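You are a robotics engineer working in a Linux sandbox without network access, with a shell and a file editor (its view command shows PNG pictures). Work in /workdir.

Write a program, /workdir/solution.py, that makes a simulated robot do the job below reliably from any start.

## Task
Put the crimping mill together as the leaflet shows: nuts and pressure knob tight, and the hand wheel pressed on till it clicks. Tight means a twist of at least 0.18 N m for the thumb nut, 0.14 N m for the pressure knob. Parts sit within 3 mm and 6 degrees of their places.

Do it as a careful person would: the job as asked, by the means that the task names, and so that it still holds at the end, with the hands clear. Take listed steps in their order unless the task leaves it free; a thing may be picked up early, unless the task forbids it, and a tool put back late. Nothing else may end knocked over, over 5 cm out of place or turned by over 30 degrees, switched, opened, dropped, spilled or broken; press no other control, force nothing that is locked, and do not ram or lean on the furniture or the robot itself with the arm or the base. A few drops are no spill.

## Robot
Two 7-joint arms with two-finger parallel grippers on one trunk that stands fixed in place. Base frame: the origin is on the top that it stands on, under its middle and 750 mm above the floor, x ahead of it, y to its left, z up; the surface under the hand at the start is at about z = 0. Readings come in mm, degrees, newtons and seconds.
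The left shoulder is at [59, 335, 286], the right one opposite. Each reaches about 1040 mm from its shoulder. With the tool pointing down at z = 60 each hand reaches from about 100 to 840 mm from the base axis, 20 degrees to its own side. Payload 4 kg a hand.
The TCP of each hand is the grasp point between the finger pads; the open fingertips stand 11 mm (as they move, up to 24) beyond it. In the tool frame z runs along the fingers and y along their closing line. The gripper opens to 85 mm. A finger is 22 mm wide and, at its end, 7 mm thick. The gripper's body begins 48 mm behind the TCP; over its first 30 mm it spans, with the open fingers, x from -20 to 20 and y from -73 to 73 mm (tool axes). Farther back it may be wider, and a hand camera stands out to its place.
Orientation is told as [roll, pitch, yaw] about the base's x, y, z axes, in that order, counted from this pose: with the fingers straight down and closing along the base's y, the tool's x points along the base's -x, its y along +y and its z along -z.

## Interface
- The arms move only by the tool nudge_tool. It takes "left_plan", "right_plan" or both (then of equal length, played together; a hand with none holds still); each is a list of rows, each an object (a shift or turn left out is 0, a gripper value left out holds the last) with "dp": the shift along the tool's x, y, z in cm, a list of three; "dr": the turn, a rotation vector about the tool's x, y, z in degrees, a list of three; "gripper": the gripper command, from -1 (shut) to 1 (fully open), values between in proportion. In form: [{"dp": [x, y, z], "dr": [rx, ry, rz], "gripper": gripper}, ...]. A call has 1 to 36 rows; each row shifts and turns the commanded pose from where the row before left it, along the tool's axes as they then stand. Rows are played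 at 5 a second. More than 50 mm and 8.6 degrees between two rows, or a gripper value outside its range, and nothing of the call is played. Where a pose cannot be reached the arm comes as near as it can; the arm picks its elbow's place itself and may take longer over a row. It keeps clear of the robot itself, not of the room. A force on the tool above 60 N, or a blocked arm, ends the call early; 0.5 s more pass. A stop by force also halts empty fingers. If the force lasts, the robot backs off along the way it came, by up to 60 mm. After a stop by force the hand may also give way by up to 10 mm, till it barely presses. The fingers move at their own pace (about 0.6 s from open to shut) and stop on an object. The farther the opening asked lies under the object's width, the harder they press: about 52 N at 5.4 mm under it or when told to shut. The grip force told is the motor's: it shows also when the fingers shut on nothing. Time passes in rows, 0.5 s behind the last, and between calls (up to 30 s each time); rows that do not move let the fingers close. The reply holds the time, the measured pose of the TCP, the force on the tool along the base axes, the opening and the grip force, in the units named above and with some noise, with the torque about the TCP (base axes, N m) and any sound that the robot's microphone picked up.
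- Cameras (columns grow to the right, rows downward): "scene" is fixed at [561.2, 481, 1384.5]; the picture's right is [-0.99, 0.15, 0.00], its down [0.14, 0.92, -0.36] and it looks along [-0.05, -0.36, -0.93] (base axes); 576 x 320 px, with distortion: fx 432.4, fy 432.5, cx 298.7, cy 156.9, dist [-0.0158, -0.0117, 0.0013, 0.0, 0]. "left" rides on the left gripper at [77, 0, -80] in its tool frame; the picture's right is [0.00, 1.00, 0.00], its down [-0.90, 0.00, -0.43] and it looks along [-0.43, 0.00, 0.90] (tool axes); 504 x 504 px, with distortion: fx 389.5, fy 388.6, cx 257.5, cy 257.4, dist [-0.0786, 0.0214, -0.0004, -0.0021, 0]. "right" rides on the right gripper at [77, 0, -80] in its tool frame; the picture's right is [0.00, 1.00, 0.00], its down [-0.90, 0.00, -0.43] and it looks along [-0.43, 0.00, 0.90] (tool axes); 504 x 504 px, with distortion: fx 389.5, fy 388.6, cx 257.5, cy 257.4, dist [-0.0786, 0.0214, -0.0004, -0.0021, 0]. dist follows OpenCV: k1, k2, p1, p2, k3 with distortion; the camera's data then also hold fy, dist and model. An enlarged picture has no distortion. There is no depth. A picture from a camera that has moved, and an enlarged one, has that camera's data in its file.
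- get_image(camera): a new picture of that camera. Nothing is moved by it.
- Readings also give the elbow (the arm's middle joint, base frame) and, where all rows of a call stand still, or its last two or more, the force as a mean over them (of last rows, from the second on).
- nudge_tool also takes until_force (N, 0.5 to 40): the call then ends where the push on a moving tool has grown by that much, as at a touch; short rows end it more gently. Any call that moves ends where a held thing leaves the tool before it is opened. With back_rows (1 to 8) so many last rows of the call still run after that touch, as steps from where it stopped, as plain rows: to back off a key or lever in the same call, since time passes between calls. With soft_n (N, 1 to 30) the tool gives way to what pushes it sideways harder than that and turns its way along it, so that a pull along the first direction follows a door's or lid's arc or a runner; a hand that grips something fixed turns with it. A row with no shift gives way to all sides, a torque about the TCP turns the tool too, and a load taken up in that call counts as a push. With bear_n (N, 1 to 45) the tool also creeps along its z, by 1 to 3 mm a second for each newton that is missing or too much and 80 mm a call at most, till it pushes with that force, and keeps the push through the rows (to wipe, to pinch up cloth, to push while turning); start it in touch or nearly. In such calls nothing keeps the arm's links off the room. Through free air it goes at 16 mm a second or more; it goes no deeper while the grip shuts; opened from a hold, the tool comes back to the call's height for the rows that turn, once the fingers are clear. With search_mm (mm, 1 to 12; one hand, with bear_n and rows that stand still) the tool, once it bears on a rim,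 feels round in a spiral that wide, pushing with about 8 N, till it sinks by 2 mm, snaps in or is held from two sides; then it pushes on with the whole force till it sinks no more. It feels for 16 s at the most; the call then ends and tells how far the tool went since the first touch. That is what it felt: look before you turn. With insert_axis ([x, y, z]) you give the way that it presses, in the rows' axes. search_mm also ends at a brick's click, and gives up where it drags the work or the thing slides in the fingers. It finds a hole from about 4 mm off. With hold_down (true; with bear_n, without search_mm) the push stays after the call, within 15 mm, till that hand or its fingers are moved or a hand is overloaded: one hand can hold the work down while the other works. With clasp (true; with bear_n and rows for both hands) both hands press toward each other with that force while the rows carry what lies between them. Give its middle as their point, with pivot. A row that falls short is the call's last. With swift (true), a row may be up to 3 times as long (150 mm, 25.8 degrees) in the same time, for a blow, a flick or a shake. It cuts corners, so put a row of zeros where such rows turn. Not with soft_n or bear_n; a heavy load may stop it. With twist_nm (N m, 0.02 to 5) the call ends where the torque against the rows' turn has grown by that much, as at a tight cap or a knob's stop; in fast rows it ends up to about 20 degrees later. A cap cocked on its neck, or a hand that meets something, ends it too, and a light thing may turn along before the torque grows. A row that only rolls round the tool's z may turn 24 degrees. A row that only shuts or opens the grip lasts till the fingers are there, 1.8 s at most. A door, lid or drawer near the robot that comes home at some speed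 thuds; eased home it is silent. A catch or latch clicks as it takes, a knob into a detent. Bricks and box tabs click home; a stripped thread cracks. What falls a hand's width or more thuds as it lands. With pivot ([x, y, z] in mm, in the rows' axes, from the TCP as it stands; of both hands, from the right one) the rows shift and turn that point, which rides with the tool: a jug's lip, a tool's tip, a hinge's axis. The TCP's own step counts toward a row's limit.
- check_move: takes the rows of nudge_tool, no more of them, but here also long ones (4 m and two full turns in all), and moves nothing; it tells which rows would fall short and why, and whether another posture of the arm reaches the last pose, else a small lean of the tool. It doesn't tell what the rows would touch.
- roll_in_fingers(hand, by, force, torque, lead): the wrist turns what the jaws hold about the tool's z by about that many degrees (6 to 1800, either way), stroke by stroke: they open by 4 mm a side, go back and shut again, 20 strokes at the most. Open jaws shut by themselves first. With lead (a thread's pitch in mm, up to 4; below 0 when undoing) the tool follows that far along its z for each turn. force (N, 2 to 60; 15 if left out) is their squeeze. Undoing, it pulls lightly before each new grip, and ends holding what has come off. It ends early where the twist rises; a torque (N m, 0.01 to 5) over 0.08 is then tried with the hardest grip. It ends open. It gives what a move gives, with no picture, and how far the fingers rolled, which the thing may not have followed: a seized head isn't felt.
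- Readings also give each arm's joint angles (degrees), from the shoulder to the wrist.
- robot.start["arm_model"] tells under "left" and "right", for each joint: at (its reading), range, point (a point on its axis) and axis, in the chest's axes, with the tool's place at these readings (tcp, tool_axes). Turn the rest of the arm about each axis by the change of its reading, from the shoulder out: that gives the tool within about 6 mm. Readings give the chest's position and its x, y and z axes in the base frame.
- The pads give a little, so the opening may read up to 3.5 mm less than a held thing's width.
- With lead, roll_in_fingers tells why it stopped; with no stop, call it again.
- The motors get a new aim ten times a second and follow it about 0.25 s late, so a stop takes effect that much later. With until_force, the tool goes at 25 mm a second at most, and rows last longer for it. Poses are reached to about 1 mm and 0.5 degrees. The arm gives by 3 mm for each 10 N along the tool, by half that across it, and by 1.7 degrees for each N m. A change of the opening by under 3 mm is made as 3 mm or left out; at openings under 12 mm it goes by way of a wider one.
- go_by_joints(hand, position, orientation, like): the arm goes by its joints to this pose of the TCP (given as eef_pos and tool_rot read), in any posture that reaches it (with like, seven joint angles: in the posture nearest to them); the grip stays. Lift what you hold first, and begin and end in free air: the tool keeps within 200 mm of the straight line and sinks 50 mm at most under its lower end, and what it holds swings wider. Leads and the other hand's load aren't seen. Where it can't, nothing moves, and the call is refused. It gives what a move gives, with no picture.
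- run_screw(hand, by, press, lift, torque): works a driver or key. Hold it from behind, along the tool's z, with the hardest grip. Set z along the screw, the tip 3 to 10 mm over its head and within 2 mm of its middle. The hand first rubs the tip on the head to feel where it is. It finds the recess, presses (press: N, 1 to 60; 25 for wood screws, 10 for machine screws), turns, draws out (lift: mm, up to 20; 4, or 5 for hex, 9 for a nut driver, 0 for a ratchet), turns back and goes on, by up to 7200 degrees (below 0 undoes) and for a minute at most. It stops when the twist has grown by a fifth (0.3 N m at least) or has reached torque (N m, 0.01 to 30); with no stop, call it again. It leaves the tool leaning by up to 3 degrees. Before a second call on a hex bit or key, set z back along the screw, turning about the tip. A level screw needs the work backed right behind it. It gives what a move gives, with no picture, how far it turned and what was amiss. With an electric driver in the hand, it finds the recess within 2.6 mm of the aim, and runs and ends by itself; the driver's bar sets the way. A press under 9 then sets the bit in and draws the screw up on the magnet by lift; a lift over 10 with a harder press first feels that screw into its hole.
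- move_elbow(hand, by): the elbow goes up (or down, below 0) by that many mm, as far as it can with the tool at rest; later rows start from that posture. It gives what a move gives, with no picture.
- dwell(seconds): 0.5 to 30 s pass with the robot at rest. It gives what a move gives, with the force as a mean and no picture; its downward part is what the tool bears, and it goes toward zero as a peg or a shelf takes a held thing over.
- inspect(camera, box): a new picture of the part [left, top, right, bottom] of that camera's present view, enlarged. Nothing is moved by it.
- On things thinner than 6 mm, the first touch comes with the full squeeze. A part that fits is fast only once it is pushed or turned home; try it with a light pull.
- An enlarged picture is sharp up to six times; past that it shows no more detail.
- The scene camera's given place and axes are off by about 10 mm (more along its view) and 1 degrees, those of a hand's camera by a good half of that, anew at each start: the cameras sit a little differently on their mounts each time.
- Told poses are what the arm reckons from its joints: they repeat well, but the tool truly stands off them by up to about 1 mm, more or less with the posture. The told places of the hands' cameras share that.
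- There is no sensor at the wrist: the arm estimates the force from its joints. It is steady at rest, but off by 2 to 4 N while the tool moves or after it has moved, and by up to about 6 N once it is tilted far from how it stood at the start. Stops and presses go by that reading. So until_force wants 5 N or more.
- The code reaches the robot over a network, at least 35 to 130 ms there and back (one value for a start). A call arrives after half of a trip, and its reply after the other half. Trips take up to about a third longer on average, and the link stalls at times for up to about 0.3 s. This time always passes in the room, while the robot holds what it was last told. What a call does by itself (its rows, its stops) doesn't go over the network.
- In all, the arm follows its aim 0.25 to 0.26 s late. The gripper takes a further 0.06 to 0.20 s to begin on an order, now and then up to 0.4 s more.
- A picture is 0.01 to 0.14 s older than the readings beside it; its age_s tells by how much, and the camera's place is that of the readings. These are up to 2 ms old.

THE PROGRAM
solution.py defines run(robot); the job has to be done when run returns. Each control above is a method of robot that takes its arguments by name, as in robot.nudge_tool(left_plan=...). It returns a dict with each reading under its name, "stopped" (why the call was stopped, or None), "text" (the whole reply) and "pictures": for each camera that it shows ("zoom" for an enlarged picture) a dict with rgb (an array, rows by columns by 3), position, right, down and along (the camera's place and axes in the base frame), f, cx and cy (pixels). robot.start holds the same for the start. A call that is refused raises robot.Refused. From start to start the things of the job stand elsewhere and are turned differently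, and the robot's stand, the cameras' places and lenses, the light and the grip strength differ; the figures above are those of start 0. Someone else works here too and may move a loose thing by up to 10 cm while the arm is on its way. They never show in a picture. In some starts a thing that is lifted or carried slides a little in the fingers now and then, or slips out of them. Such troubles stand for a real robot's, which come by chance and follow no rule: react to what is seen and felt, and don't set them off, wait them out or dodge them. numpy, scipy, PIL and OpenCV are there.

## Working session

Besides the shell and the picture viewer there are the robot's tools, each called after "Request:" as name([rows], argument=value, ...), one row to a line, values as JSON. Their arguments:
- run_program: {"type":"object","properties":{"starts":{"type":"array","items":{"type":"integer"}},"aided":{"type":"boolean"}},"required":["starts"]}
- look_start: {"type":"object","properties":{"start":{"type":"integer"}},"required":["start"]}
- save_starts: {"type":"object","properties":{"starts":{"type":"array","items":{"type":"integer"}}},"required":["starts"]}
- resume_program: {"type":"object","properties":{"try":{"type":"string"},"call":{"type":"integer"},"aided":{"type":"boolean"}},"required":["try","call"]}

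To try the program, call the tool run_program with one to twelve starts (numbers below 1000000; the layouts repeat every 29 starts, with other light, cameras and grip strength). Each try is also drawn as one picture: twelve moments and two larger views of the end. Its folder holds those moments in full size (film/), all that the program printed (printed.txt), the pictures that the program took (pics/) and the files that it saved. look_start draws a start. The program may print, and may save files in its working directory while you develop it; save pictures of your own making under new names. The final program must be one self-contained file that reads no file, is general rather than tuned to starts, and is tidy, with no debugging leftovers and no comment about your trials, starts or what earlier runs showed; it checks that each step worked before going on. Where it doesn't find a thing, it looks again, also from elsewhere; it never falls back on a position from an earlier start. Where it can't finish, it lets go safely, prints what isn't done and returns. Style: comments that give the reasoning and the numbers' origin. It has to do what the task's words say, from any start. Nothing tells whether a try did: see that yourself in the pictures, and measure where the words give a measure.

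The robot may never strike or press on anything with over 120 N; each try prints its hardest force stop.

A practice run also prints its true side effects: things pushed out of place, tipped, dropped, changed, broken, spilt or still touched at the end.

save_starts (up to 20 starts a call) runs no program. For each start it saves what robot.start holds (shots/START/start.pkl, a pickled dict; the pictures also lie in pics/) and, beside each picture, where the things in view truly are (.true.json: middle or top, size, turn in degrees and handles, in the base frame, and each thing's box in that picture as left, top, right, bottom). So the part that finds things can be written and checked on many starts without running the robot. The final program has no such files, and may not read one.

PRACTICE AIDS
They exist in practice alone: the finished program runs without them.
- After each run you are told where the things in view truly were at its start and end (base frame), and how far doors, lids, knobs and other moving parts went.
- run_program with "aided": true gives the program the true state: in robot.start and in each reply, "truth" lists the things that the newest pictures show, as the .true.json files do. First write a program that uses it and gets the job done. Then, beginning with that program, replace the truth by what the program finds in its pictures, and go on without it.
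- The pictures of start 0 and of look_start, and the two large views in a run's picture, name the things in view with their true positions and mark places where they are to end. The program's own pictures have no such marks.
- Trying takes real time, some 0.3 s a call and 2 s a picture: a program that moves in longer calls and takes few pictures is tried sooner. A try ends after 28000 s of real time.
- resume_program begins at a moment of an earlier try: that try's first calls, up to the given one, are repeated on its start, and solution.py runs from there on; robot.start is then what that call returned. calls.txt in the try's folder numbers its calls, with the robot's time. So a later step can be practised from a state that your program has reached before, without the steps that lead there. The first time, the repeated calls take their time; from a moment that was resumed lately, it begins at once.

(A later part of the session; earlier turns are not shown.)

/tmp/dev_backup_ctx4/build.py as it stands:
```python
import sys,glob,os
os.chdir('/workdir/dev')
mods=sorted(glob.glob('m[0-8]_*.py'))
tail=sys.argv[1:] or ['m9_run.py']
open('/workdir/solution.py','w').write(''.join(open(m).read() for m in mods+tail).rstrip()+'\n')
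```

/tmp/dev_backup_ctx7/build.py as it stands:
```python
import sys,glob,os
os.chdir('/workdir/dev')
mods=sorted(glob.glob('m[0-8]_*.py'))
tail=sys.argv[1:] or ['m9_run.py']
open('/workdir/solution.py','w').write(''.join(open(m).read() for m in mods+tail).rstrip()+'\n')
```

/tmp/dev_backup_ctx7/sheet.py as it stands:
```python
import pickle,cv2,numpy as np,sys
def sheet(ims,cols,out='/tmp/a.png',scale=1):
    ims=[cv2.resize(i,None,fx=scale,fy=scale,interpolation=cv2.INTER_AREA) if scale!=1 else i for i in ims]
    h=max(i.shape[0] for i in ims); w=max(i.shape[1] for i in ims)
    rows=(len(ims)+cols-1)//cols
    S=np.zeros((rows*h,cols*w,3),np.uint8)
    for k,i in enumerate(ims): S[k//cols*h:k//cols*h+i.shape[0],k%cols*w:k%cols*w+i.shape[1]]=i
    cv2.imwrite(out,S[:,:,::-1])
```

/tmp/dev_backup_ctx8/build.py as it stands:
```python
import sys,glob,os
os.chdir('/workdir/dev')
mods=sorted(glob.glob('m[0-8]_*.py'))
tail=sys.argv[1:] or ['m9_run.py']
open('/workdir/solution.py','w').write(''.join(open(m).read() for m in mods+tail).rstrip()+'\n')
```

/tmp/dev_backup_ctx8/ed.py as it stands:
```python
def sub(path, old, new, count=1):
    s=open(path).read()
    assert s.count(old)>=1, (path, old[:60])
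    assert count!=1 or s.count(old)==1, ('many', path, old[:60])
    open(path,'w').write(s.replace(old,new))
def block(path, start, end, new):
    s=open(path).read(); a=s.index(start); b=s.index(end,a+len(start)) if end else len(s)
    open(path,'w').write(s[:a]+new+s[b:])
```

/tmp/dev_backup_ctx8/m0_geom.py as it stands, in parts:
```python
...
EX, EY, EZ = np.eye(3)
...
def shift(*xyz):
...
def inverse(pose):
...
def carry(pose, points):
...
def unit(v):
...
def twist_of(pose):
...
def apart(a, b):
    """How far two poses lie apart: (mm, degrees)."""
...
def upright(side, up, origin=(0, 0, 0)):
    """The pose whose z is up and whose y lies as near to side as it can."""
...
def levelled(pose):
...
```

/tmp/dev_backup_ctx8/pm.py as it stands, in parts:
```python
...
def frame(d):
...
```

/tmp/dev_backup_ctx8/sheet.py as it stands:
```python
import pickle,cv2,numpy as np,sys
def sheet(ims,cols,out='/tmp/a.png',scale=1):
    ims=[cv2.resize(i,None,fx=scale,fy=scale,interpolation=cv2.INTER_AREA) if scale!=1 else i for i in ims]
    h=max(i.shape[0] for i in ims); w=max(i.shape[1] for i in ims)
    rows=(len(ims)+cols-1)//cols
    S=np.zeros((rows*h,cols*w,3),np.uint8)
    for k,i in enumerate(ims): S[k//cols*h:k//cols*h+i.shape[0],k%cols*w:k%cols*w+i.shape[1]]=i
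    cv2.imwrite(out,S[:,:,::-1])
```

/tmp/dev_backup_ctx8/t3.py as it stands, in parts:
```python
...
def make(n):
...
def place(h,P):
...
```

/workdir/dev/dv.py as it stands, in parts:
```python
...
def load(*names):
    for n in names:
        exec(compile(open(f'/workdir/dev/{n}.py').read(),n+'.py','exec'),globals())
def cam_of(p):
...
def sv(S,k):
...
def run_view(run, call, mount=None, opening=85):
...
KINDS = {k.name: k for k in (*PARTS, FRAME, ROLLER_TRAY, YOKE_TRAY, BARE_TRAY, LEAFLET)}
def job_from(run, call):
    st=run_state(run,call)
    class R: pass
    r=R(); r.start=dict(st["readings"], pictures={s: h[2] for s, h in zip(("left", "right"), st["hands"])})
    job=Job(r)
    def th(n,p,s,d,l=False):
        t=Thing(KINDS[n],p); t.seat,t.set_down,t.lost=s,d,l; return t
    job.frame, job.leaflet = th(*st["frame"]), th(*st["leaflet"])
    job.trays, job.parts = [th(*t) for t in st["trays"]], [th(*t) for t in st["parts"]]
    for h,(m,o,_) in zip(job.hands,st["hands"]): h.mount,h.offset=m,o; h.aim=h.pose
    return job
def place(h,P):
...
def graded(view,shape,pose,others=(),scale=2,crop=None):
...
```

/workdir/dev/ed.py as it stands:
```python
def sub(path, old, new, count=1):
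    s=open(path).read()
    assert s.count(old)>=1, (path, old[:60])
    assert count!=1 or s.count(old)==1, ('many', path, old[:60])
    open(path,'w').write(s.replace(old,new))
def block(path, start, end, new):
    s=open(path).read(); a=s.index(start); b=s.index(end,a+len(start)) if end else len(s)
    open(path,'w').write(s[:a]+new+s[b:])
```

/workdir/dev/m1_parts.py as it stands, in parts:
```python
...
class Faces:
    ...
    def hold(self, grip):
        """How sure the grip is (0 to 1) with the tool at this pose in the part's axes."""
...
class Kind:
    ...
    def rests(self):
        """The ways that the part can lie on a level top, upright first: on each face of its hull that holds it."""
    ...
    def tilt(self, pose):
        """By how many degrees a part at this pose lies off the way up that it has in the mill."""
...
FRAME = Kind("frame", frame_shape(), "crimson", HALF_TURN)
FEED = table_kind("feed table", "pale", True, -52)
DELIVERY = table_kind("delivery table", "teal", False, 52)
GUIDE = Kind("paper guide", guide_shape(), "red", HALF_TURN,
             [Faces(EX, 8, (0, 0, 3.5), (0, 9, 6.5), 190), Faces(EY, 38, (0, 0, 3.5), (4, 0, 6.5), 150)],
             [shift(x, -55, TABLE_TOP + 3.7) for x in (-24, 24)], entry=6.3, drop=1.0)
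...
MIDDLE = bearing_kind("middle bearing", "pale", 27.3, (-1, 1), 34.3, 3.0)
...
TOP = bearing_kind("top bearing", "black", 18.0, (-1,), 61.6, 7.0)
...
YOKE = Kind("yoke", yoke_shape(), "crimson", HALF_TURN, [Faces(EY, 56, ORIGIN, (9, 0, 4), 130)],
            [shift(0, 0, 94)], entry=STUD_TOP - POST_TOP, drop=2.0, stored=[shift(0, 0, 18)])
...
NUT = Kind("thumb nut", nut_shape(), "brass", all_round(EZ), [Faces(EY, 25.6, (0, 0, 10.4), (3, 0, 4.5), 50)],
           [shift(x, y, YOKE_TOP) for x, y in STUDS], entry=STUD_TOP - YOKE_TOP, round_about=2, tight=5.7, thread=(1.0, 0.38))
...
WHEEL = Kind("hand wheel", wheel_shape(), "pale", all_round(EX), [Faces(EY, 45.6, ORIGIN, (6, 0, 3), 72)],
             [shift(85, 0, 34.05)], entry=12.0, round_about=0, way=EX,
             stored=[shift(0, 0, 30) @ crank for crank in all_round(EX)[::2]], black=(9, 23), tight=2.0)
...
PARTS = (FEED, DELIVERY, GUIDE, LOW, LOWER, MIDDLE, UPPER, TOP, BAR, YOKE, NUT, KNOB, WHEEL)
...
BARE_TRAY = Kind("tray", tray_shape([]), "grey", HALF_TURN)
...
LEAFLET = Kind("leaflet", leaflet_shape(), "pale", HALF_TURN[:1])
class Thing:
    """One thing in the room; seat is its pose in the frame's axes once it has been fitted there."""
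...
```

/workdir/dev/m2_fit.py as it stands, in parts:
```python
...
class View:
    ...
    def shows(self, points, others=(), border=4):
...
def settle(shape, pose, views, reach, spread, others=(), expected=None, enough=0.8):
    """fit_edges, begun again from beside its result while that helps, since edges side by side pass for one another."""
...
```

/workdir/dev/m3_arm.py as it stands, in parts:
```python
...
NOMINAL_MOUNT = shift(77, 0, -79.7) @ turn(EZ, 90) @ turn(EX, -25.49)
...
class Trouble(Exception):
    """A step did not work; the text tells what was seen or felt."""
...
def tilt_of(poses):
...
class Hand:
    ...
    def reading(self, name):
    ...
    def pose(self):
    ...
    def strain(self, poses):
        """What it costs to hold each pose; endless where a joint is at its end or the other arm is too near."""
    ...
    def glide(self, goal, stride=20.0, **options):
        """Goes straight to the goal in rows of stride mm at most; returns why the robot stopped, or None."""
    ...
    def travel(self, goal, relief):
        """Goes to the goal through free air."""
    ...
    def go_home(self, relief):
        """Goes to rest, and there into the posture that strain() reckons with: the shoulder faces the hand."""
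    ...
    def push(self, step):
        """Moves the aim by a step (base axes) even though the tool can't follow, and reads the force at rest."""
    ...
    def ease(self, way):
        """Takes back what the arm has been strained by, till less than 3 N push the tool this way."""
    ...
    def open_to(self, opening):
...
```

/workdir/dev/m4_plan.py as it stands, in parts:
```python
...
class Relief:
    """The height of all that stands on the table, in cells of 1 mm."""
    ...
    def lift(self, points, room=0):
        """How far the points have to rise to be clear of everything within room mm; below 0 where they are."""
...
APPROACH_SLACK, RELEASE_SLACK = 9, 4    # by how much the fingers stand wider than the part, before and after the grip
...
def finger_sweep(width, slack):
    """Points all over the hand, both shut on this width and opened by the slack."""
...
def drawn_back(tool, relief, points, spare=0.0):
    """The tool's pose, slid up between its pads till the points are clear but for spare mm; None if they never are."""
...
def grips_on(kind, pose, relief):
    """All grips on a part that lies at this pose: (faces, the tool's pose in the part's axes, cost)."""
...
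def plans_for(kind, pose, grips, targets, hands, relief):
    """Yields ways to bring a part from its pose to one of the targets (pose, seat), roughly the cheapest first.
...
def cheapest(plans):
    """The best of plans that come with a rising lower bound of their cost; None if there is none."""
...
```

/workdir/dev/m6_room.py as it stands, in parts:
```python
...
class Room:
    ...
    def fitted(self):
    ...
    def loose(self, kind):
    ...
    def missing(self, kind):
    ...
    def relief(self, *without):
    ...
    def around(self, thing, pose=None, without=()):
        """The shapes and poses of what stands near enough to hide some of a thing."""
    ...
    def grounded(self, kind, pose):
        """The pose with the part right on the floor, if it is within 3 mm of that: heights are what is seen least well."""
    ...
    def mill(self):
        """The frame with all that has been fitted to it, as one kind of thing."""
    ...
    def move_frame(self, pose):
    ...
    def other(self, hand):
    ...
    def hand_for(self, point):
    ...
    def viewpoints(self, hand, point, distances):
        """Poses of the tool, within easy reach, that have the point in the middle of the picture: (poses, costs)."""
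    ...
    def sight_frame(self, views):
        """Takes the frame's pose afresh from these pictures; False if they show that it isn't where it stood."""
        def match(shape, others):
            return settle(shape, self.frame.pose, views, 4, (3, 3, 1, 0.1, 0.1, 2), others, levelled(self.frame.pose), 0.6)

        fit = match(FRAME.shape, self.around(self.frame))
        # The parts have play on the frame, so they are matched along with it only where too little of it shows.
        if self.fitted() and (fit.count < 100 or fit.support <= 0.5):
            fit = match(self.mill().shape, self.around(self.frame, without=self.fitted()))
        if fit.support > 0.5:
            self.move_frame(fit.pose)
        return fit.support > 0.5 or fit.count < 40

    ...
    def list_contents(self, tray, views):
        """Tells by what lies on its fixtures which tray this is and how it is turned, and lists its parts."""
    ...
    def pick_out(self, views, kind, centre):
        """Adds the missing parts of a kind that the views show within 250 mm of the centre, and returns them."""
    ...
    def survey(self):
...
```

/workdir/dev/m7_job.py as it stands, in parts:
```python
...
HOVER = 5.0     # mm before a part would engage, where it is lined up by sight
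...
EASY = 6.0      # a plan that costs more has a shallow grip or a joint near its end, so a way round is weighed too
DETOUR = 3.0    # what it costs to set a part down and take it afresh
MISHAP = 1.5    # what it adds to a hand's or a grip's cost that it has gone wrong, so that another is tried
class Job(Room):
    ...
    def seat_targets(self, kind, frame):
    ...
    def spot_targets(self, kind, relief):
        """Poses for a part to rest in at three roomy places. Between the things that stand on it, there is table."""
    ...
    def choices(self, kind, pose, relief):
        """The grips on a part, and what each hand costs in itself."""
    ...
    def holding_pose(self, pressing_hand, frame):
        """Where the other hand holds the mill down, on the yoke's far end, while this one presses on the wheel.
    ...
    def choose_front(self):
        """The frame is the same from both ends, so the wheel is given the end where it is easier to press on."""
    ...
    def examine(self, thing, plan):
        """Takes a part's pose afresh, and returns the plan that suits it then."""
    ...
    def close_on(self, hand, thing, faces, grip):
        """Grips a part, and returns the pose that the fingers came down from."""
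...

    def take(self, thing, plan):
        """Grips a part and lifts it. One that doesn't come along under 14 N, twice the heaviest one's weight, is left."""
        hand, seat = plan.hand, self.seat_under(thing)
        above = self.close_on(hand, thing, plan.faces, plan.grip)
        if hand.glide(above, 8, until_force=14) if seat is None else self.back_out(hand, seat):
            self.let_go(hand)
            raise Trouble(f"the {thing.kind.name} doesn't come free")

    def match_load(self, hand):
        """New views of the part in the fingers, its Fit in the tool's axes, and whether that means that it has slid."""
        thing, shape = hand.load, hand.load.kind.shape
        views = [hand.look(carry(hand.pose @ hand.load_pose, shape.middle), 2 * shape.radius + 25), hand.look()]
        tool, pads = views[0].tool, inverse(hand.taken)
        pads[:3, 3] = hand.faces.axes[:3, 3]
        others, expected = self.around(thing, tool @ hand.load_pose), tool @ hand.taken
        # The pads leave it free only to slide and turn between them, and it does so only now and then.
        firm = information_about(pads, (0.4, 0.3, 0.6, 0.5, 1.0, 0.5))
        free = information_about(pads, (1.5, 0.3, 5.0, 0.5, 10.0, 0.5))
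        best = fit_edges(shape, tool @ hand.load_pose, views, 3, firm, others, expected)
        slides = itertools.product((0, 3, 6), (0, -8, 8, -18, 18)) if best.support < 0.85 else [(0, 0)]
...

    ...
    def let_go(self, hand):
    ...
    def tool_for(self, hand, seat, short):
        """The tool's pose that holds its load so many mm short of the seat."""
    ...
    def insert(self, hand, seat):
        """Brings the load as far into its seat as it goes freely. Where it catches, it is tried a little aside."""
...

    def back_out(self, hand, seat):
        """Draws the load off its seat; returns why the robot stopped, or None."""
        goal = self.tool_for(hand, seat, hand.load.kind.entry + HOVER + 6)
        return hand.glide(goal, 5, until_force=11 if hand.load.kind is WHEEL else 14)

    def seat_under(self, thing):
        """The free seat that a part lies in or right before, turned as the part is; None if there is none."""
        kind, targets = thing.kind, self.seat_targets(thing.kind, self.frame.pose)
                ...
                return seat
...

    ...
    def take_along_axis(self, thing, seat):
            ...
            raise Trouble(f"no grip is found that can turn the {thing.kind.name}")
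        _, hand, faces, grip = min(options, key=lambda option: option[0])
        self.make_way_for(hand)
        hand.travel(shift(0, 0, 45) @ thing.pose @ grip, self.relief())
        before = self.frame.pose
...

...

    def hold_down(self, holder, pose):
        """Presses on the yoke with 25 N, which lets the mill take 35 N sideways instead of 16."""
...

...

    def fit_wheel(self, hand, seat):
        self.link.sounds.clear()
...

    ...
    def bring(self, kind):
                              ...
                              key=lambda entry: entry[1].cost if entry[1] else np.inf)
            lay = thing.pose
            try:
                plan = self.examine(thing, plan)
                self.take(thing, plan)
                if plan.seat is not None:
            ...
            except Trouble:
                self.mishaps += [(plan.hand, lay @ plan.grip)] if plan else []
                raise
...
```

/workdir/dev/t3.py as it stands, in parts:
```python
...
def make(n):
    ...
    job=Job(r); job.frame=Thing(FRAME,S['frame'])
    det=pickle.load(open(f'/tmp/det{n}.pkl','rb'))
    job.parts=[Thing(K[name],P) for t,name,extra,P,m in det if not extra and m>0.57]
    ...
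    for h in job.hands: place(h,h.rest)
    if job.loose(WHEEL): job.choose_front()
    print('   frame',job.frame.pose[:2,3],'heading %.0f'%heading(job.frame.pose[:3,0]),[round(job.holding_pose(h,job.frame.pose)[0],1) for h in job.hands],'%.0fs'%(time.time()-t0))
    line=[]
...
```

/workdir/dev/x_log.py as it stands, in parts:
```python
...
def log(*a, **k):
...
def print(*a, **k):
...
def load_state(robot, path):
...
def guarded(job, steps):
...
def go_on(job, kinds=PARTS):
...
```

```bash
cd /workdir/dev; cat > /tmp/e4.py <<'E'
import sys; sys.path.insert(0,'/workdir/dev')
from ed import *
p='m7_job.py'
block(p,'    def take(self','    def match_load(','''    def take(self, thing, plan):
        """Grips a part and lifts it; one that was left in its seat is drawn out the way that it went in."""
        hand, seat = plan.hand, self.seat_under(thing)
        above = self.close_on(hand, thing, plan.faces, plan.grip)
        if seat is None:
            hand.glide(above, 8)
        elif self.back_out(hand, seat):
            self.let_go(hand)
            raise Trouble(f"the {thing.kind.name} doesn't come free of the mill")

''')
block(p,'    def back_out(','    def seat_under(','''    def back_out(self, hand, seat):
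        """Draws the load off its seat, too lightly to move the mill; returns why the robot stopped, or None."""
        kind, way = hand.load.kind, self.frame.pose[:3, :3] @ hand.load.kind.way
        out = (carry(hand.aim @ hand.load_pose, kind.middle) - carry(self.frame.pose @ seat, kind.middle)) @ way
        return hand.glide(shift(way * max(kind.entry + HOVER + 6 - out, 5)) @ hand.aim, 5, until_force=12)

''')
sub(p,'''            lay = thing.pose
            try:
                plan = self.examine(thing, plan)
''','''            attempt = plan and (plan.hand, thing.pose @ plan.grip)
            try:
                plan = self.examine(thing, plan)
                attempt = plan.hand, thing.pose @ plan.grip
''')
sub(p,"self.mishaps += [(plan.hand, lay @ plan.grip)] if plan else []","self.mishaps += [attempt] if attempt else []")
sub(p,'''        _, hand, faces, grip = min(options, key=lambda option: option[0])
''','''        _, hand, faces, grip = min(options, key=lambda option: option[0])
        self.mishaps.append((hand, thing.pose @ grip))      # if it comes to another round, this grip has gone wrong
''')
E
python3 /tmp/e4.py
cat > t2.py <<'E'
from dv import *
import json
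class R: pass
for n in map(int,sys.argv[1:]):
    S=pickle.load(open(f'../runs/026_start{n}/survey.pkl','rb')); t0=time.time()
    r=R(); r.start=pickle.load(open(f'../shots/{n}/start.pkl','rb')); job=Job(r); job.frame=Thing(FRAME,S['frame'])
    back=unit(np.cross(S['T1'][:3,3]-S['T0'][:3,3],EZ)); back*=-np.sign(back@S['frame'][:3,3])
    job.leaflet=Thing(LEAFLET,levelled(S['leaflet']) if n not in (1,10,13,19) else upright(back,EZ,S['frame'][:3,3]+230*back))
    for t in (0,1):
        if (n,t) in ((10,0),(15,0)): continue
        job.list_contents(Thing(BARE_TRAY,levelled(S[f'T{t}'])),[sv(S,f'tray{t}{a}') for a in 'ab'])
    T=json.load(open(f'../shots/{n}/pics/000_scene.true.json'))['things']; bad=[]
    for p in job.parts:
        c=[x for x in T if x['name']==p.kind.name]
        if len(c)==len(p.kind.seats):
            x=min(c,key=lambda x:np.linalg.norm(p.middle-x['centre'])); d=np.linalg.norm(p.middle-x['centre'])
            if d>5 or (p.kind.round_about!=0 and abs(p.kind.tilt(p.pose)-min(x['tilt'],180-x['tilt'] if len(p.kind.twins)==4 else 999))>12): bad.append((p.kind.name,round(d),round(p.kind.tilt(p.pose)),x['tilt']))
    pickle.dump(([(t.kind.name,t.pose) for t in job.trays],[(t.kind.name,t.pose) for t in job.parts],job.leaflet.pose),open(f'/tmp/det{n}.pkl','wb'))
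    print(n,[t.kind.name for t in job.trays],'missing',[k.name for k in PARTS if job.missing(k)],'bad',bad,'%.0fs'%(time.time()-t0),flush=True)
E
python3 - <<'E'
from ed import *
block('t3.py',"    det=pickle.load","    return job","""    tr,pa,le=pickle.load(open(f'/tmp/det{n}.pkl','rb'))
    job.parts=[Thing(KINDS[k],P) for k,P in pa]; job.trays=[Thing(KINDS[k],P) for k,P in tr]; job.leaflet=Thing(LEAFLET,le)
""")
sub('t3.py',"if job.loose(WHEEL): job.choose_front()","if job.loose(WHEEL): job.choose_front()\n    le,job.leaflet=job.leaflet,None; h=job.hand_for(job.frame.middle); P,c=job.viewpoints(h,job.frame.middle,(400,)); job.leaflet=le; print('   high viewpoints',int(((P@NOMINAL_MOUNT)[:,2,2]<-0.65).sum()))")
E
cat > x_res.py <<'E'
def run(robot):
    job = load_state(robot, "/workdir/runs/027_start3/state_494.pkl")
    guarded(job, (lambda: go_on(job), job.withdraw))
E
python3 build.py x_log.py x_res.py; export OMP_NUM_THREADS=1; timeout 500 python3 t2.py 2; timeout 200 python3 t3.py 2; grep -n "^ *49[3-6]" ../runs/027_start3/calls.txt | cut -c1-150
```

```text
2 ['yoke tray', 'roller tray'] missing [] bad [] 99s
== layout 2
   high viewpoints 132
   frame [476.52 -14.  ] heading -160 [np.float64(0.1), np.float64(-0.2)] 1s
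   feed  r1.7; deliv r0.8; paper r0.6; paper PARK r36.2[90: 10>10 h0.4]; paper NONE tilt 90 at [345. -65.   4.]; low b r1.0; low b r1.2; lower r0.9; middl r0.5; middl r1.3; upper r0.9; top b r1.0; top b r2.4; press r0.6; yoke r0.6; thumb r1.3; thumb r3.4[7: 7>0 h1.0]; press r4.3[0: 0>0 h1.0]; hand  r3.3[0: 18>31 h1.0] 9s
493:493 1220.4 s inspect
494:494 1220.4 s inspect
495:495 1229.0 s nudge_tool
496:496 1230.8 s nudge_tool
```

```bash
cd /workdir/dev; export OMP_NUM_THREADS=1; (nohup python3 t2.py 0 1 4 10 13 15 18 19 21 24 26 > /tmp/t2.out 2>&1 &); grep -v '^      #' ../runs/027_start2/log.txt | grep -i -A3 "plan paper" | cut -c1-160 | head -30; cat > /tmp/d1.py <<'E'
import sys; sys.path.insert(0,'/workdir/dev')
from t3 import *
job=make(2)
for h in job.hands: place(h,h.rest)
for k in (FEED,DELIVERY):
    t=job.loose(k)[0]; t.seat=k.seats[0]
job.move_frame(job.frame.pose)
t=max(job.loose(GUIDE),key=lambda t:GUIDE.tilt(t.pose)); print(t.pose, [GUIDE.tilt(r) for r in GUIDE.rests])
pose=job.grounded(GUIDE,t.pose); print(pose[2,3]-t.pose[2,3]); rel=job.relief(t)
for f,g,c in grips_on(GUIDE,pose,rel)[::2]:
    S=GUIDE.seats[0]; up=GUIDE.rests[0]
    pts=finger_sweep(f.width,RELEASE_SLACK)
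    a=drawn_back(job.frame.pose@S@g,rel,pts,1.0); b=drawn_back(shift(345,-65,0)@up@g,rel,pts,0)
    print('tilt %.0f lean %.0f hold %.2f cost %.1f'%(tilt_of(pose@g),tilt_of(g),f.hold(g),c), None if a is None else round(f.hold(inverse(job.frame.pose@S)@a),2), None if b is None else round(f.hold(inverse(shift(345,-65,0)@up)@b),2))
E
python3 /tmp/d1.py
```

```text
   plan paper guide  right cost 0.4 drop 0.0 tilt 0 lean 0 hold 0.90
   load True firm 0.83 n 140 slid 0.89 moved [-0.35  0.12  0.32 -0.06  0.43 -0.23]
   frame True sup 0.89 n 393 moved [-1.5   0.31 -0.68 -0.08 -0.01 -0.1 ]
   load True firm 0.90 n 138 slid 0.88 moved [ 0.02  0.02  0.15  0.04 -0.04  0.03]
--
   plan paper guide PARK [ 530.   -130.      3.02] right cost 16.8 drop 0.0 tilt 9 lean 10 hold 0.68
   load True firm 0.68 n 259 slid 0.84 moved [-3.   -0.12  1.36  0.08  3.95 -0.01]
   read paper guide merit 0.71 at [ 529.8 -131.5    4.7] tilt 92 moved [-3.54 -0.06  1.68 -0.    1.82 -0.14]
   plan paper guide PARK [ 435.   -185.      9.02] right cost 9.4 drop 0.0 tilt 52 lean 40 hold 0.66
   load True firm 0.79 n 256 slid 0.85 moved [ 0.28  0.06  0.26  0.01 -1.42 -0.07]
   read paper guide merit 0.78 at [ 434.8 -183.7    8.7] tilt 1 moved [ 0.89 -0.11 -0.8  -0.53 -0.17  0.22]
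   plan paper guide  right cost 0.2 drop 2.4 tilt 1 lean 0 hold 1.00
   load True firm 0.80 n 240 slid 0.80 moved [ 0.69 -0.14  0.72 -0.09 -2.43  0.19]
   frame True sup 0.92 n 356 moved [-0.02 -0.32  0.2   0.07 -0.03 -0.07]
   load True firm 0.80 n 240 slid 0.79 moved [ 0.02  0.01 -0.01  0.01  0.06  0.  ]
[[   0.      0.83    0.56  796.  ]
 [  -0.01    0.56   -0.83 -341.39]
 [  -1.     -0.      0.01    2.85]
 [   0.      0.      0.      1.  ]] [np.float64(0.00016206414022627367), np.float64(89.99999999991), np.float64(89.99999999991), np.float64(179.99983793585977)]
1.222832753463178
tilt 55 lean 145 hold 0.33 cost 2.1 0.0 0.0
tilt 45 lean 135 hold 0.32 cost 1.4 0.0 0.0
tilt 35 lean 125 hold 0.30 cost 1.1 0.0 0.0
tilt 30 lean 120 hold 0.31 cost 0.9 0.0 0.0
tilt 25 lean 115 hold 0.32 cost 0.8 0.0 0.0
tilt 20 lean 110 hold 0.34 cost 0.6 0.0 0.0
tilt 15 lean 105 hold 0.38 cost 0.5 0.0 0.0
tilt 10 lean 100 hold 0.43 cost 0.3 0.0 0.0
tilt 5 lean 95 hold 0.50 cost 0.2 0.0 0.0
tilt 0 lean 90 hold 0.56 cost 0.0 0.0 0.0
tilt 5 lean 85 hold 0.51 cost 0.1 0.0 0.0
tilt 10 lean 80 hold 0.44 cost 0.3 0.0 0.0
tilt 15 lean 75 hold 0.39 cost 0.4 0.0 0.0
tilt 20 lean 70 hold 0.34 cost 0.6 0.0 0.0
tilt 25 lean 65 hold 0.32 cost 0.7 0.0 0.0
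tilt 30 lean 60 hold 0.31 cost 0.9 0.0 0.0
tilt 35 lean 55 hold 0.30 cost 1.0 0.0 0.0
tilt 40 lean 50 hold 0.30 cost 1.2 0.0 0.0
tilt 45 lean 45 hold 0.29 cost 1.3 0.0 0.0
tilt 50 lean 40 hold 0.31 cost 1.5 0.0 0.0
```

```bash
cd /workdir/dev; export OMP_NUM_THREADS=1; cat >> /tmp/d1.py <<'E'
print('----')
empty=Relief([])
for f,g,c in grips_on(GUIDE,pose,rel)[::2]:
    if tilt_of(g)>57: continue
    pts=finger_sweep(f.width,RELEASE_SLACK); up=GUIDE.rests[0]; T=shift(400,0,0)@up
    b=drawn_back(T@g,empty,pts,0); sh=inverse(T)@b
    print('tilt %.0f lean %.0f hold %.2f -> %.2f'%(tilt_of(pose@g),tilt_of(g),f.hold(g),f.hold(sh)), 'lift at pick %.2f'%rel.lift(carry(pose@sh,finger_sweep(f.width,APPROACH_SLACK))), [round(float(h.strain(pose@g)),1) for h in job.hands], (inverse(g)@sh)[:3,3])
E
python3 /tmp/d1.py | sed -n '/----/,$p'; diff /tmp/dev_backup_ctx7/m1_parts.py m1_parts.py | grep -i "faces(EY, 38"
```

```text
----
tilt 35 lean 55 hold 0.30 -> 0.00 lift at pick -0.91 [inf, inf] [-15.19   0.   -10.64]
tilt 40 lean 50 hold 0.30 -> 0.06 lift at pick -0.84 [inf, inf] [-5.57  0.   -4.68]
tilt 45 lean 45 hold 0.29 -> 0.28 lift at pick -0.81 [inf, inf] [-1.26  0.   -1.26]
tilt 50 lean 40 hold 0.31 -> 0.29 lift at pick -0.81 [inf, inf] [-1.12  0.   -1.33]
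<              [Faces(EX, 8, (0, 0, 3.5), (0, 9, 6.5), 190), Faces(EY, 38, (0, 0, 3.5), (4, 0, 6.5), 90)],
>              [Faces(EX, 8, (0, 0, 3.5), (0, 9, 6.5), 190), Faces(EY, 38, (0, 0, 3.5), (4, 0, 6.5), 150)],
```

```bash
cd /workdir/dev; export OMP_NUM_THREADS=1; cat > /tmp/e5.py <<'E'
import sys; sys.path.insert(0,'/workdir/dev')
from ed import *
p='m7_job.py'
block(p,'    def choices(','    def holding_pose(','''    def choices(self, kind, pose, relief, extra=0.0):
        """The grips on a part, and what each hand costs in itself."""
        grips = [(faces, grip, cost + MISHAP * sum(apart(pose @ grip, tool)[1] < 25 for _, tool in self.mishaps))
                 for faces, grip, cost in grips_on(kind, pose, relief)]
        return grips, {hand: extra + MISHAP * sum(hand is other for other, _ in self.mishaps) for hand in self.hands}

    def direct_plan(self, kind, pose, relief):
        grips, hands = self.choices(kind, pose, relief)
        for hand in hands:
            hands[hand] += np.linalg.norm(hand.pose[:2, 3] - pose[:2, 3]) / 600
            hands[hand] += self.holding_pose(hand, self.frame.pose)[0] if kind is WHEEL else 0
        return cheapest(plans_for(kind, pose, grips, self.seat_targets(kind, self.frame.pose), hands, relief))

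    def sequel_plan(self, kind, pose, spots, relief):
        """How a part gets on from a pose: to its seat, or else upright to one of the spots, which counts as not easy."""
        plan = self.direct_plan(kind, pose, relief)
        if plan or kind.tilt(pose) < 5:
            return plan
        grips, hands = self.choices(kind, pose, relief, DETOUR + EASY)
        return cheapest(plans_for(kind, pose, grips, [spot for spot in spots if kind.tilt(spot[0]) < 5], hands, relief))

    def plan(self, thing):
        """How to bring a part to its seat, or else to a place from where that is easier; None if there is no way."""
        kind, pose, relief = thing.kind, self.grounded(thing.kind, thing.pose), self.relief(thing)
        best = self.direct_plan(kind, pose, relief)
        # What could roll away or topple is set down only if nothing else will do.
        if best and (best.cost < EASY + 4 * thing.set_down or kind.round_about is not None and kind is not NUT):
            return best
        spots, (grips, hands) = self.spot_targets(kind, relief), self.choices(kind, pose, relief, DETOUR)
        ways = [cheapest(plans_for(kind, pose, grips, [spot], hands, relief)) for spot in spots]
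        for plan in sorted(filter(None, ways), key=lambda plan: plan.cost):
            if best and plan.cost > best.cost:
                break
            sequel = self.sequel_plan(kind, plan.target, spots, relief)
            # With no way on from there, the part must at least come nearer to upright, or once lie more freely.
            if sequel or kind.tilt(plan.target) < kind.tilt(pose) + (-20 if thing.set_down else 20):
                plan.cost += sequel.cost if sequel else 30 + kind.tilt(plan.target) / 10
                best = plan if not best or plan.cost < best.cost else best
        return best

''')
E
python3 /tmp/e5.py; python3 t3.py 2; cat /tmp/t2.out
```

```text
== layout 2
   high viewpoints 132
   frame [476.52 -14.  ] heading -160 [np.float64(0.1), np.float64(-0.2)] 1s
   feed  r1.7; deliv r0.8; paper r0.6; paper PARK r22.9[90: 10>10 h0.4]; paper PARK r9.8[90: 55>35 h0.3]; paper r0.3; low b r0.9; low b r1.2; lower r0.9; middl r0.5; middl r1.3; upper r0.9; top b r1.0; top b r2.4; press r0.6; yoke r0.6; thumb r1.3; thumb r3.4[7: 7>0 h1.0]; press r4.3[0: 0>0 h1.0]; hand  r3.3[0: 18>31 h1.0] 13s
```

```bash
cd /workdir/dev; python3 build.py x_log.py x_res.py
```

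```text
(no output)
```

Request:
resume_program(try="027_start3", call=494)

```text
start 3: the program ran to its end; ended at 1314 s after 59 calls; force stops 0; side effects: none; picture: runs/028_start3/film.png
truly, at the start (base frame, mm): mill frame middle [544.0, -120.0, 55.0], turned -112.0 degrees; low bearing middle [591.0, -352.0, 11.0], turned -83.0 degrees; low bearing middle [677.0, -401.0, 11.0], turned 3.0 degrees; middle bearing middle [374.0, -333.0, 14.0], turned -102.0 degrees; middle bearing middle [640.0, -351.0, 19.0], turned -86.0 degrees; top bearing middle [648.0, -520.0, 14.0], turned -4.0 degrees; top bearing middle [568.0, -435.0, 14.0], turned 99.0 degrees; lower roller middle [496.0, -372.0, 25.0], turned 168.0 degrees; upper roller middle [428.0, -369.0, 25.0], turned 168.0 degrees; pressure bar middle [490.0, 147.0, 18.0], turned 89.0 degrees; top yoke middle [415.0, 149.0, 18.0], turned 89.0 degrees; feed table middle [565.0, 141.0, 25.0], turned 89.0 degrees; delivery table middle [633.0, 140.0, 25.0], turned 89.0 degrees; paper guide middle [697.0, -446.0, 10.0], turned -31.0 degrees; paper guide middle [471.0, -267.0, 15.0], turned -165.0 degrees; thumb nut middle [625.0, 302.0, 13.0], turned -153.0 degrees
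truly, at the end (base frame, mm): mill frame middle [544.0, -118.0, 55.0], turned -113.0 degrees; low bearing middle [520.0, -173.0, 28.0], turned -113.0 degrees; middle bearing middle [520.0, -173.0, 48.0], turned -113.0 degrees; top bearing middle [520.0, -173.0, 71.0], turned 67.0 degrees; lower roller middle [543.0, -121.0, 34.0], turned 157.0 degrees; upper roller middle [546.0, -112.0, 61.0], turned -23.0 degrees; pressure bar middle [544.0, -118.0, 84.0], turned 67.0 degrees; top yoke middle [543.0, -118.0, 94.0], turned 67.0 degrees; feed table middle [496.0, -97.0, 26.0], turned -113.0 degrees; delivery table middle [592.0, -139.0, 26.0], turned 67.0 degrees; paper guide middle [484.0, -118.0, 51.0], turned -113.0 degrees; paper guide middle [502.0, -74.0, 51.0], turned -113.0 degrees; thumb nut middle [501.0, -165.0, 105.0], turned -174.0 degrees; thumb nut middle [586.0, -71.0, 105.0], turned -116.0 degrees; pressure knob middle [543.0, -118.0, 106.0], turned -102.0 degrees; hand wheel middle [507.0, -203.0, 34.0], turned 157.0 degrees
[553] missing [] 1313.8 1987
```

```bash
cd /workdir; cut -c1-215 runs/028_start3/log.txt | sed -E 's/real=[0-9.]+ //; s/ M=\[[^]]*\]//' | tail -62; cat /tmp/t2.out
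```

```text
      #495 t=1229.0 nudge_ l n=36  p=[434.9, 171.5, 116.3] r=[4.7, -7.2, -124.6] F=[0.0, 0.3, -0.1] w=84.8 g=0.1  j=[30, 27, 18, 114, -26, 42, -50]
      #496 t=1230.7 nudge_ l n=6  p=[419.7, 211.9, 113.4] r=[0.0, -10.0, -91.1] F=[1.0, 0.1, 0.7] w=84.8 g=0.1 
      #498 t=1232.0 nudge_ l n=3  p=[420.9, 271.8, 92.6] r=[-0.1, -10.1, -91.1] F=[0.6, 1.1, 0.5] w=84.8 g=0.0 
   read hand wheel merit 0.85 at [421.9 276.5  31.4] tilt 0 moved [-0.3   0.52 -0.4   0.06 -1.17  0.43]
   plan hand wheel  left cost 2.0 drop 0.0 tilt 10 lean 31 hold 1.00
      #500 t=1234.7 nudge_ l n=1  p=[421.0, 271.6, 92.8] r=[0.0, -10.0, -91.2] F=[0.7, 1.1, 0.5] w=54.8 g=0.1 
      #501 t=1235.8 nudge_ l n=2  p=[421.2, 271.9, 86.9] r=[0.0, -10.5, -90.2] F=[0.5, 0.9, 0.5] w=54.8 g=0.1 
      #502 t=1238.2 nudge_ l n=9 {'until_force': 8} p=[421.2, 271.5, 46.9] r=[0.0, -10.5, -90.2] F=[0.1, 1.1, -0.4] w=54.8 g=0.0 
      #503 t=1239.6 nudge_ l n=1  p=[421.3, 271.5, 47.0] r=[0.0, -10.5, -90.2] F=[0.2, 1.3, -0.1] w=46.0 g=50.2 
      #504 t=1241.6 nudge_ l n=7  p=[421.5, 271.9, 87.4] r=[0.1, -10.5, -90.2] F=[0.9, 1.0, 0.6] w=46.0 g=50.5 
      #505 t=1248.9 nudge_ l n=33  p=[491.7, -218.4, 156.9] r=[-30.6, -9.0, 72.2] F=[-1.2, 2.9, -1.2] w=46.0 g=50.5  j=[64, 50, 2, 66, 33, 52, 29]
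   frame True sup 0.89 n 259 moved [ 0.06 -0.04  0.09 -0.   -0.    0.03]
      #507 t=1250.9 nudge_ l n=6  p=[492.1, -218.2, 48.3] r=[-30.4, -8.7, 72.4] F=[-0.5, 1.2, -2.1] w=46.0 g=51.3 
   load firm 0.86 n 436 slid 0.89  moved [-0.31 -0.14 -0.34  0.1  -0.79  0.26]
   frame True sup 0.80 n 203 moved [-0.77  0.29 -0.31 -0.05  0.   -0.07]
      #510 t=1252.7 nudge_ l n=2  p=[494.6, -213.0, 47.4] r=[-30.1, -8.0, 72.3] F=[0.0, 0.5, -1.8] w=46.0 g=50.7 
   load firm 0.86 n 437 slid 0.92  moved [-0.05 -0.04  0.12 -0.01  0.23 -0.14]
   frame True sup 0.81 n 199 moved [-0.49  0.42  0.02 -0.01 -0.01 -0.26]
      #513 t=1254.5 nudge_ l n=2  p=[495.7, -211.8, 48.0] r=[-30.0, -8.0, 71.9] F=[-0.7, 1.1, -1.6] w=46.0 g=51.0 
   load firm 0.86 n 436 slid 0.92  moved [-0.09  0.03 -0.03  0.04  0.18  0.07]
   frame True sup 0.79 n 204 moved [-0.91  1.17 -0.64  0.    0.   -0.56]
      #516 t=1256.3 nudge_ l n=2  p=[496.5, -211.4, 46.8] r=[-30.0, -8.1, 71.4] F=[-0.2, 1.1, -1.3] w=46.0 g=49.9 
   load firm 0.86 n 439 slid 0.92  moved [0.01 0.02 0.   0.02 0.03 0.03]
   frame True sup 0.79 n 206 moved [-0.28  0.3  -0.06  0.04 -0.   -0.22]
      #519 t=1259.1 nudge_ l n=6 {'until_force': 8} p=[501.3, -197.3, 46.8] r=[-30.5, -8.1, 71.3] F=[-0.9, -1.6, -1.6] w=46.0 g=50.5 
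   inserted [ 2.74 -0.62 -0.69  0.32 -0.04 -0.18]
      #520 t=1260.7 nudge_ r n=1  p=[420.0, -596.0, 365.5] r=[0.1, 0.0, 144.1] F=[1.8, -0.3, -0.5] w=6.7 g=0.1 
      #521 t=1265.8 nudge_ r n=22  p=[556.5, -56.9, 132.6] r=[-0.1, -12.1, -114.0] F=[0.7, -0.1, -1.9] w=6.7 g=0.1  j=[24, 53, -19, 60, 21, 81, 23]
      #522 t=1267.5 nudge_ r n=6 {'until_force': 6} p=[556.3, -57.1, 123.9] r=[-0.1, -12.0, -113.5] F=[0.5, -0.7, 1.3] w=6.7 g=0.1 ["stopped in row 5 (right hand): the force on the too
      #523 t=1268.6 nudge_ r n=3  p=[556.5, -57.0, 123.9] r=[0.0, -11.9, -113.6] F=[-0.9, -1.7, 5.6] w=6.7 g=0.0 
      #524 t=1269.8 nudge_ r n=3  p=[556.6, -57.0, 123.8] r=[0.0, -11.9, -113.6] F=[-2.4, -2.7, 10.5] w=6.7 g=0.0 
      #525 t=1271.0 nudge_ r n=3  p=[556.8, -56.9, 123.8] r=[0.0, -11.8, -113.6] F=[-3.8, -3.6, 15.3] w=6.7 g=0.3 
      #526 t=1272.2 nudge_ r n=3  p=[556.7, -56.9, 123.8] r=[0.1, -11.7, -113.6] F=[-3.7, -4.3, 18.3] w=6.7 g=0.1 
      #527 t=1273.4 nudge_ r n=3  p=[557.0, -57.0, 124.0] r=[0.1, -11.5, -113.6] F=[-4.1, -3.6, 21.0] w=6.7 g=0.4 
      #528 t=1274.6 nudge_ r n=3  p=[557.0, -57.0, 124.0] r=[0.1, -11.5, -113.6] F=[-4.8, -4.2, 22.6] w=6.7 g=0.5 
      #529 t=1275.8 nudge_ l n=3  p=[501.4, -197.2, 47.3] r=[-30.5, -8.0, 71.2] F=[-1.2, -2.3, -1.9] w=46.0 g=49.9 
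      #530 t=1276.9 nudge_ l n=3  p=[500.8, -196.5, 47.7] r=[-30.6, -7.7, 71.0] F=[-1.8, -7.0, -2.2] w=46.0 g=50.9 
      #531 t=1278.1 nudge_ l n=3  p=[500.8, -196.2, 47.9] r=[-30.6, -7.4, 70.8] F=[-2.4, -10.3, -3.0] w=46.0 g=50.6 
      #532 t=1279.3 nudge_ l n=3  p=[501.0, -195.8, 48.2] r=[-30.6, -7.2, 70.6] F=[-2.2, -13.2, -4.2] w=46.0 g=50.6 
      #533 t=1280.4 nudge_ l n=3  p=[500.9, -194.9, 48.6] r=[-30.7, -6.9, 70.3] F=[-3.7, -16.2, -4.1] w=46.0 g=50.9 
      #534 t=1281.6 nudge_ l n=3  p=[500.3, -194.2, 48.9] r=[-30.7, -6.7, 70.0] F=[-5.2, -18.9, -4.3] w=46.0 g=51.0 
   NOTE #535 left F=[-7.2, -20.4, -4.5] ['heard: snap']
      #535 t=1282.8 nudge_ l n=3  p=[500.1, -192.2, 49.0] r=[-30.6, -6.4, 69.8] F=[-7.2, -20.4, -4.5] w=46.0 g=50.5 ['heard: snap']
      #536 t=1284.0 nudge_ l n=3  p=[501.3, -193.0, 47.7] r=[-30.4, -7.1, 70.6] F=[-4.5, -7.2, -3.3] w=46.0 g=50.7 
      #537 t=1285.2 nudge_ l n=3  p=[501.5, -193.2, 47.2] r=[-30.5, -7.5, 70.9] F=[-2.4, -3.2, -2.3] w=46.0 g=50.6 
      #538 t=1286.3 nudge_ l n=3  p=[501.8, -193.5, 47.2] r=[-30.4, -7.7, 71.1] F=[-2.5, -0.8, -1.0] w=46.0 g=50.5 
      #539 t=1287.5 nudge_ r n=3  p=[556.6, -57.1, 124.0] r=[0.0, -11.8, -113.6] F=[3.7, 0.3, 4.3] w=6.7 g=0.2 
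      #540 t=1288.7 nudge_ r n=3  p=[556.4, -57.4, 125.8] r=[-0.1, -12.0, -113.5] F=[0.9, -1.1, 0.1] w=6.7 g=0.1 
      #541 t=1290.2 nudge_ r n=5  p=[556.4, -57.2, 175.8] r=[-0.1, -11.9, -113.5] F=[1.2, -1.6, -1.6] w=6.7 g=0.0 
      #542 t=1295.1 nudge_ r n=21  p=[417.2, -595.4, 365.4] r=[0.0, 0.0, 143.9] F=[0.8, -1.0, -0.9] w=6.7 g=0.0  j=[-30, 18, 11, 74, -3, 88, 4]
      #543 t=1296.0 move_e r n=0 {'by': 300} p=[417.3, -594.9, 365.5] r=[0.0, 0.0, 143.9] F=[0.8, -1.1, -0.9] w=6.7 g=0.0 ['right hand out of reach, approached as far as the arm can: 
      #544 t=1297.2 nudge_ l n=1  p=[505.0, -190.8, 46.1] r=[-30.3, -8.3, 71.1] F=[-0.8, 1.8, -0.9] w=49.6 g=0.1 
      #545 t=1298.9 nudge_ l n=6  p=[503.7, -191.7, 88.1] r=[-30.2, -8.2, 71.0] F=[-1.7, 0.0, -2.5] w=49.6 g=0.0 
      #546 t=1300.1 nudge_ l n=1  p=[504.7, -190.7, 88.1] r=[-30.2, -8.2, 71.5] F=[-1.4, 2.7, -2.3] w=85.3 g=0.1 
      #547 t=1301.5 nudge_ l n=4  p=[504.4, -191.1, 118.5] r=[-30.3, -8.0, 71.4] F=[-0.3, 1.4, -0.9] w=85.3 g=0.2 
      #548 t=1302.3 nudge_ l n=1  p=[504.4, -191.0, 118.4] r=[-30.3, -8.1, 71.4] F=[-0.2, 1.5, -1.0] w=85.3 g=0.0 
      #549 t=1303.7 nudge_ r n=1  p=[417.4, -594.9, 365.3] r=[0.0, 0.0, 144.0] F=[0.8, -0.9, -0.9] w=84.8 g=0.0 
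      #550 t=1310.2 nudge_ l n=29  p=[421.0, 595.6, 365.0] r=[0.5, 0.2, -144.0] F=[1.6, -0.3, -0.6] w=85.3 g=0.0  j=[-12, 20, 37, 75, -12, 89, 12]
      #551 t=1311.9 move_e l n=0 {'by': 300} p=[421.1, 595.7, 364.8] r=[0.5, 0.2, -144.0] F=[0.9, -0.1, -0.4] w=85.3 g=0.0 ['left hand out of reach, approached as far as the arm can: ro
      #552 t=1312.9 nudge_ r n=2  p=[419.4, -595.1, 365.8] r=[0.0, 0.0, 144.0] F=[0.5, -1.8, -1.0] w=84.8 g=0.1 
      #553 t=1313.8 move_e r n=0 {'by': 300} p=[419.4, -595.2, 365.7] r=[0.0, 0.0, 144.0] F=[0.5, -1.7, -0.9] w=84.8 g=0.1 ['right hand out of reach, approached as far as the arm can: r
!! missing [] 1313.8 1987
0 ['yoke tray', 'roller tray'] missing [] bad [] 98s
1 ['yoke tray', 'roller tray'] missing [] bad [] 84s
Traceback (most recent call last):
  File "/workdir/dev/t2.py", line 6, in <module>
    r=R(); r.start=pickle.load(open(f'../shots/{n}/start.pkl','rb')); job=Job(r); job.frame=Thing(FRAME,S['frame'])
                                                                                                        ~^^^^^^^^^
KeyError: 'frame'
```

```bash
cd /workdir/dev; export OMP_NUM_THREADS=1; (nohup python3 t2.py 10 13 15 18 19 21 24 26 > /tmp/t2.out 2>&1 &); ls ../runs/028_start3/pics | head -40 | tr '\n' ' '; cat > /tmp/d2.py <<'E'
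import sys; sys.path.insert(0,'/workdir/dev')
from dv import *
import glob
job=job_from('027_start3',494); h=job.hands[0]
zs=sorted(int(f.split('/')[-1].split('_')[0]) for f in glob.glob('/workdir/runs/028_start3/pics/*_zoom.png')); print(zs)
F0=job.frame.pose.copy(); M=job.mill(); ims=[]
wheel=job.loose(WHEEL)[0]; job.parts.remove(wheel)
for a in zs[3::2]:
    V=[run_view('028_start3',z,h.mount,46) for z in (a,zs[zs.index(a)+1])]
    tool=V[0].tool
    wp=F0@shift(85,0,34.05); wp[:3,3]=tool[:3,3]+F0[:3,:3]@np.array([-7.9,0,-13.3])
    ld=[(WHEEL.shape,wp)]
    f=settle(FRAME.shape,F0,V,4,(3,3,1,.1,.1,2),job.around(job.frame)+ld,levelled(F0),0.6)
    g=settle(M.shape,F0,V,4,(3,3,1,.1,.1,2),job.around(job.frame,without=job.fitted())+ld,levelled(F0),0.6)
    print(a,'frame %.2f %d'%(f.support,f.count),twist_of(inverse(F0)@f.pose),'mill %.2f %d'%(g.support,g.count),twist_of(inverse(F0)@g.pose))
ims=[graded(v,M.shape,F0,ld,scale=1.5) for v in V]
H=min(i.shape[0] for i in ims)
cv2.imwrite('/tmp/o.png',np.hstack([i[:H] for i in ims])[:,:,::-1])
E
python3 /tmp/d2.py
```

```text
540_zoom.json 540_zoom.png 543_zoom.json 543_zoom.png 545_zoom.json 545_zoom.png 552_zoom.json 552_zoom.png 554_zoom.json 554_zoom.png 555_zoom.json 555_zoom.png 557_zoom.json 557_zoom.png 558_zoom.json 558_zoom.png 561_zoom.json 561_zoom.png 562_zoom.json 562_zoom.png 564_zoom.json 564_zoom.png 565_zoom.json 565_zoom.png [540, 543, 545, 552, 554, 555, 557, 558, 561, 562, 564, 565]
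552 frame 0.75 362 [ 0.03 -0.14  0.05 -0.01  0.    0.1 ] mill 0.66 1215 [ 0.05 -0.06  0.35 -0.12 -0.01  0.12]
555 frame 0.73 94 [-0.75  0.18 -0.24  0.02  0.    0.04] mill 0.73 188 [-1.33  0.8  -0.27 -0.04 -0.01 -0.35]
558 frame 0.68 102 [-0.14 -0.23  0.09  0.03 -0.   -0.23] mill 0.70 193 [-1.69  1.41 -0.5  -0.06 -0.01 -0.77]
562 frame 0.69 101 [-0.31  0.06 -0.12  0.02  0.   -0.18] mill 0.70 186 [-1.85  1.66 -0.72 -0.06 -0.01 -0.74]Traceback (most recent call last):
  File "/tmp/d2.py", line 9, in <module>
    V=[run_view('028_start3',z,h.mount,46) for z in (a,zs[zs.index(a)+1])]
                                                       ~~^^^^^^^^^^^^^^^
IndexError: list index out of range
```

```bash
cd /workdir/dev; export OMP_NUM_THREADS=1; cat > /tmp/e6.py <<'E'
import sys; sys.path.insert(0,'/workdir/dev')
from ed import *
p='m6_room.py'
sub(p,'''        # The parts have play on the frame, so they are matched along with it only where too little of it shows.
        if self.fitted() and (fit.count < 100 or fit.support <= 0.5):
            fit = match(self.mill().shape, self.around(self.frame, without=self.fitted()))
''','''        # Where little of the frame shows, its parts have to bear it out. They have play, so they give a rougher pose.
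        if self.fitted() and (fit.count < 100 or fit.support <= 0.5):
            whole = match(self.mill().shape, self.around(self.frame, without=self.fitted()))
            fit = fit if min(fit.support, whole.support) > 0.5 and apart(fit.pose, whole.pose)[0] < 4 else whole
''')
p='m7_job.py'
block(p,'    def hold_down(','    def fit_wheel(','''    def hold_down(self, holder, pose, force):
        """Sets the shut fingers on the yoke at this pose, and presses till they feel this force."""
        holder.open_to(6)
        holder.travel(shift(0, 0, 8) @ pose, self.relief())
        holder.glide(shift(0, 0, -6) @ pose, 3, until_force=6)
        for _ in range(12):     # the arm gives by about 0.6 mm for each N
            lacking = force - holder.reading("wrist_force")
            if np.linalg.norm(lacking) < 4 or holder.push(-lacking * min(0.5, 4 / np.linalg.norm(lacking)))["stopped"]:
                break
        if holder.reading("wrist_force")[2] < force[2] / 2:
            raise Trouble("the mill can't be held down")

    def press_on(self, hand, seat):
        """Presses the wheel till it clicks. The mill slides from 16 N, so the other hand holds it down and against that."""
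        holder, way = self.other(hand), self.frame.pose[:3, 0]
        holding = 27 * EZ - 7 * way
        try:
            self.hold_down(holder, self.holding_pose(hand, self.frame.pose)[1], holding)
            for _ in range(14):     # each push adds 3 to 5 N, up to the 33 N that the wrist can give
                gave_way = (self.tool_for(hand, seat, 0) - hand.pose)[:3, 3] @ way > 7
                if "snap" in self.link.sounds or gave_way or hand.push(-4 * way)["stopped"]:
                    break
        finally:
            hand.ease(way)
            holder.ease(unit(holding))
            holder.glide(shift(0, 0, 50) @ holder.aim, 15)
            holder.go_home(self.relief())

''')
E
python3 /tmp/e6.py
cat > /tmp/d3.py <<'E'
import sys; sys.path.insert(0,'/workdir/dev')
from dv import *
import re
# on-mill search: use the last panoramas of run 027 that look at the mill
run='027_start2'
L=[l for l in open(f'/workdir/runs/{run}/log.txt') if l.startswith('==') or 'sought' in l]
print(''.join(l[:60].rstrip()+'\n' for l in L[-14:]))
job=job_from('027_start3',494); h=job.hands[0]
V=[run_view('028_start3',552,h.mount,46)]
for k in (GUIDE,NUT,TOP,YOKE,MIDDLE):
    t=[p for p in job.parts if p.kind is k][0]; keep=t.seat; t.seat=None; t.lost=True; t0=time.time()
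    print(k.name, job.seat_under(t) is not None, [ (f.middle-t.middle).round(1) for f in job.pick_out(V,k,job.frame.pose[:3,3])], '%.0fs'%(time.time()-t0))
    job.parts=[p for p in job.parts if p.seat is not None or p is t]; t.seat=keep; t.lost=False
E
python3 /tmp/d3.py; cat /tmp/t2.out
```

```text
   sought yoke
== yoke at call 858 t 1393.7 real 2009 cpu 588
== yoke at call 866 t 1404.2 real 2020 cpu 589
   sought yoke
== thumb nut at call 898 t 1448.7 real 2078 cpu 598
   sought thumb nut
== thumb nut at call 999 t 1562.2 real 2237 cpu 631
== thumb nut at call 1024 t 1771.8 real 2750 cpu 635
== thumb nut at call 1040 t 1803.7 real 2780 cpu 638
== thumb nut at call 1056 t 1835.4 real 2810 cpu 640
== thumb nut at call 1072 t 1866.4 real 2840 cpu 643
== thumb nut at call 1088 t 1897.4 real 2870 cpu 646
== thumb nut at call 1104 t 1929.0 real 2902 cpu 648
== thumb nut at call 1120 t 1960.3 real 2933 cpu 651

paper guide True [array([-1. , -4.8,  5.2])] 26s
thumb nut True [] 5s
top bearing True [] 48s
yoke True [] 31s
middle bearing True [] 51s
10 ['roller tray'] missing ['feed table', 'delivery table', 'pressure bar', 'yoke', 'thumb nut', 'pressure knob', 'hand wheel'] bad [] 39s
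13 ['yoke tray', 'roller tray'] missing [] bad [] 124s
```

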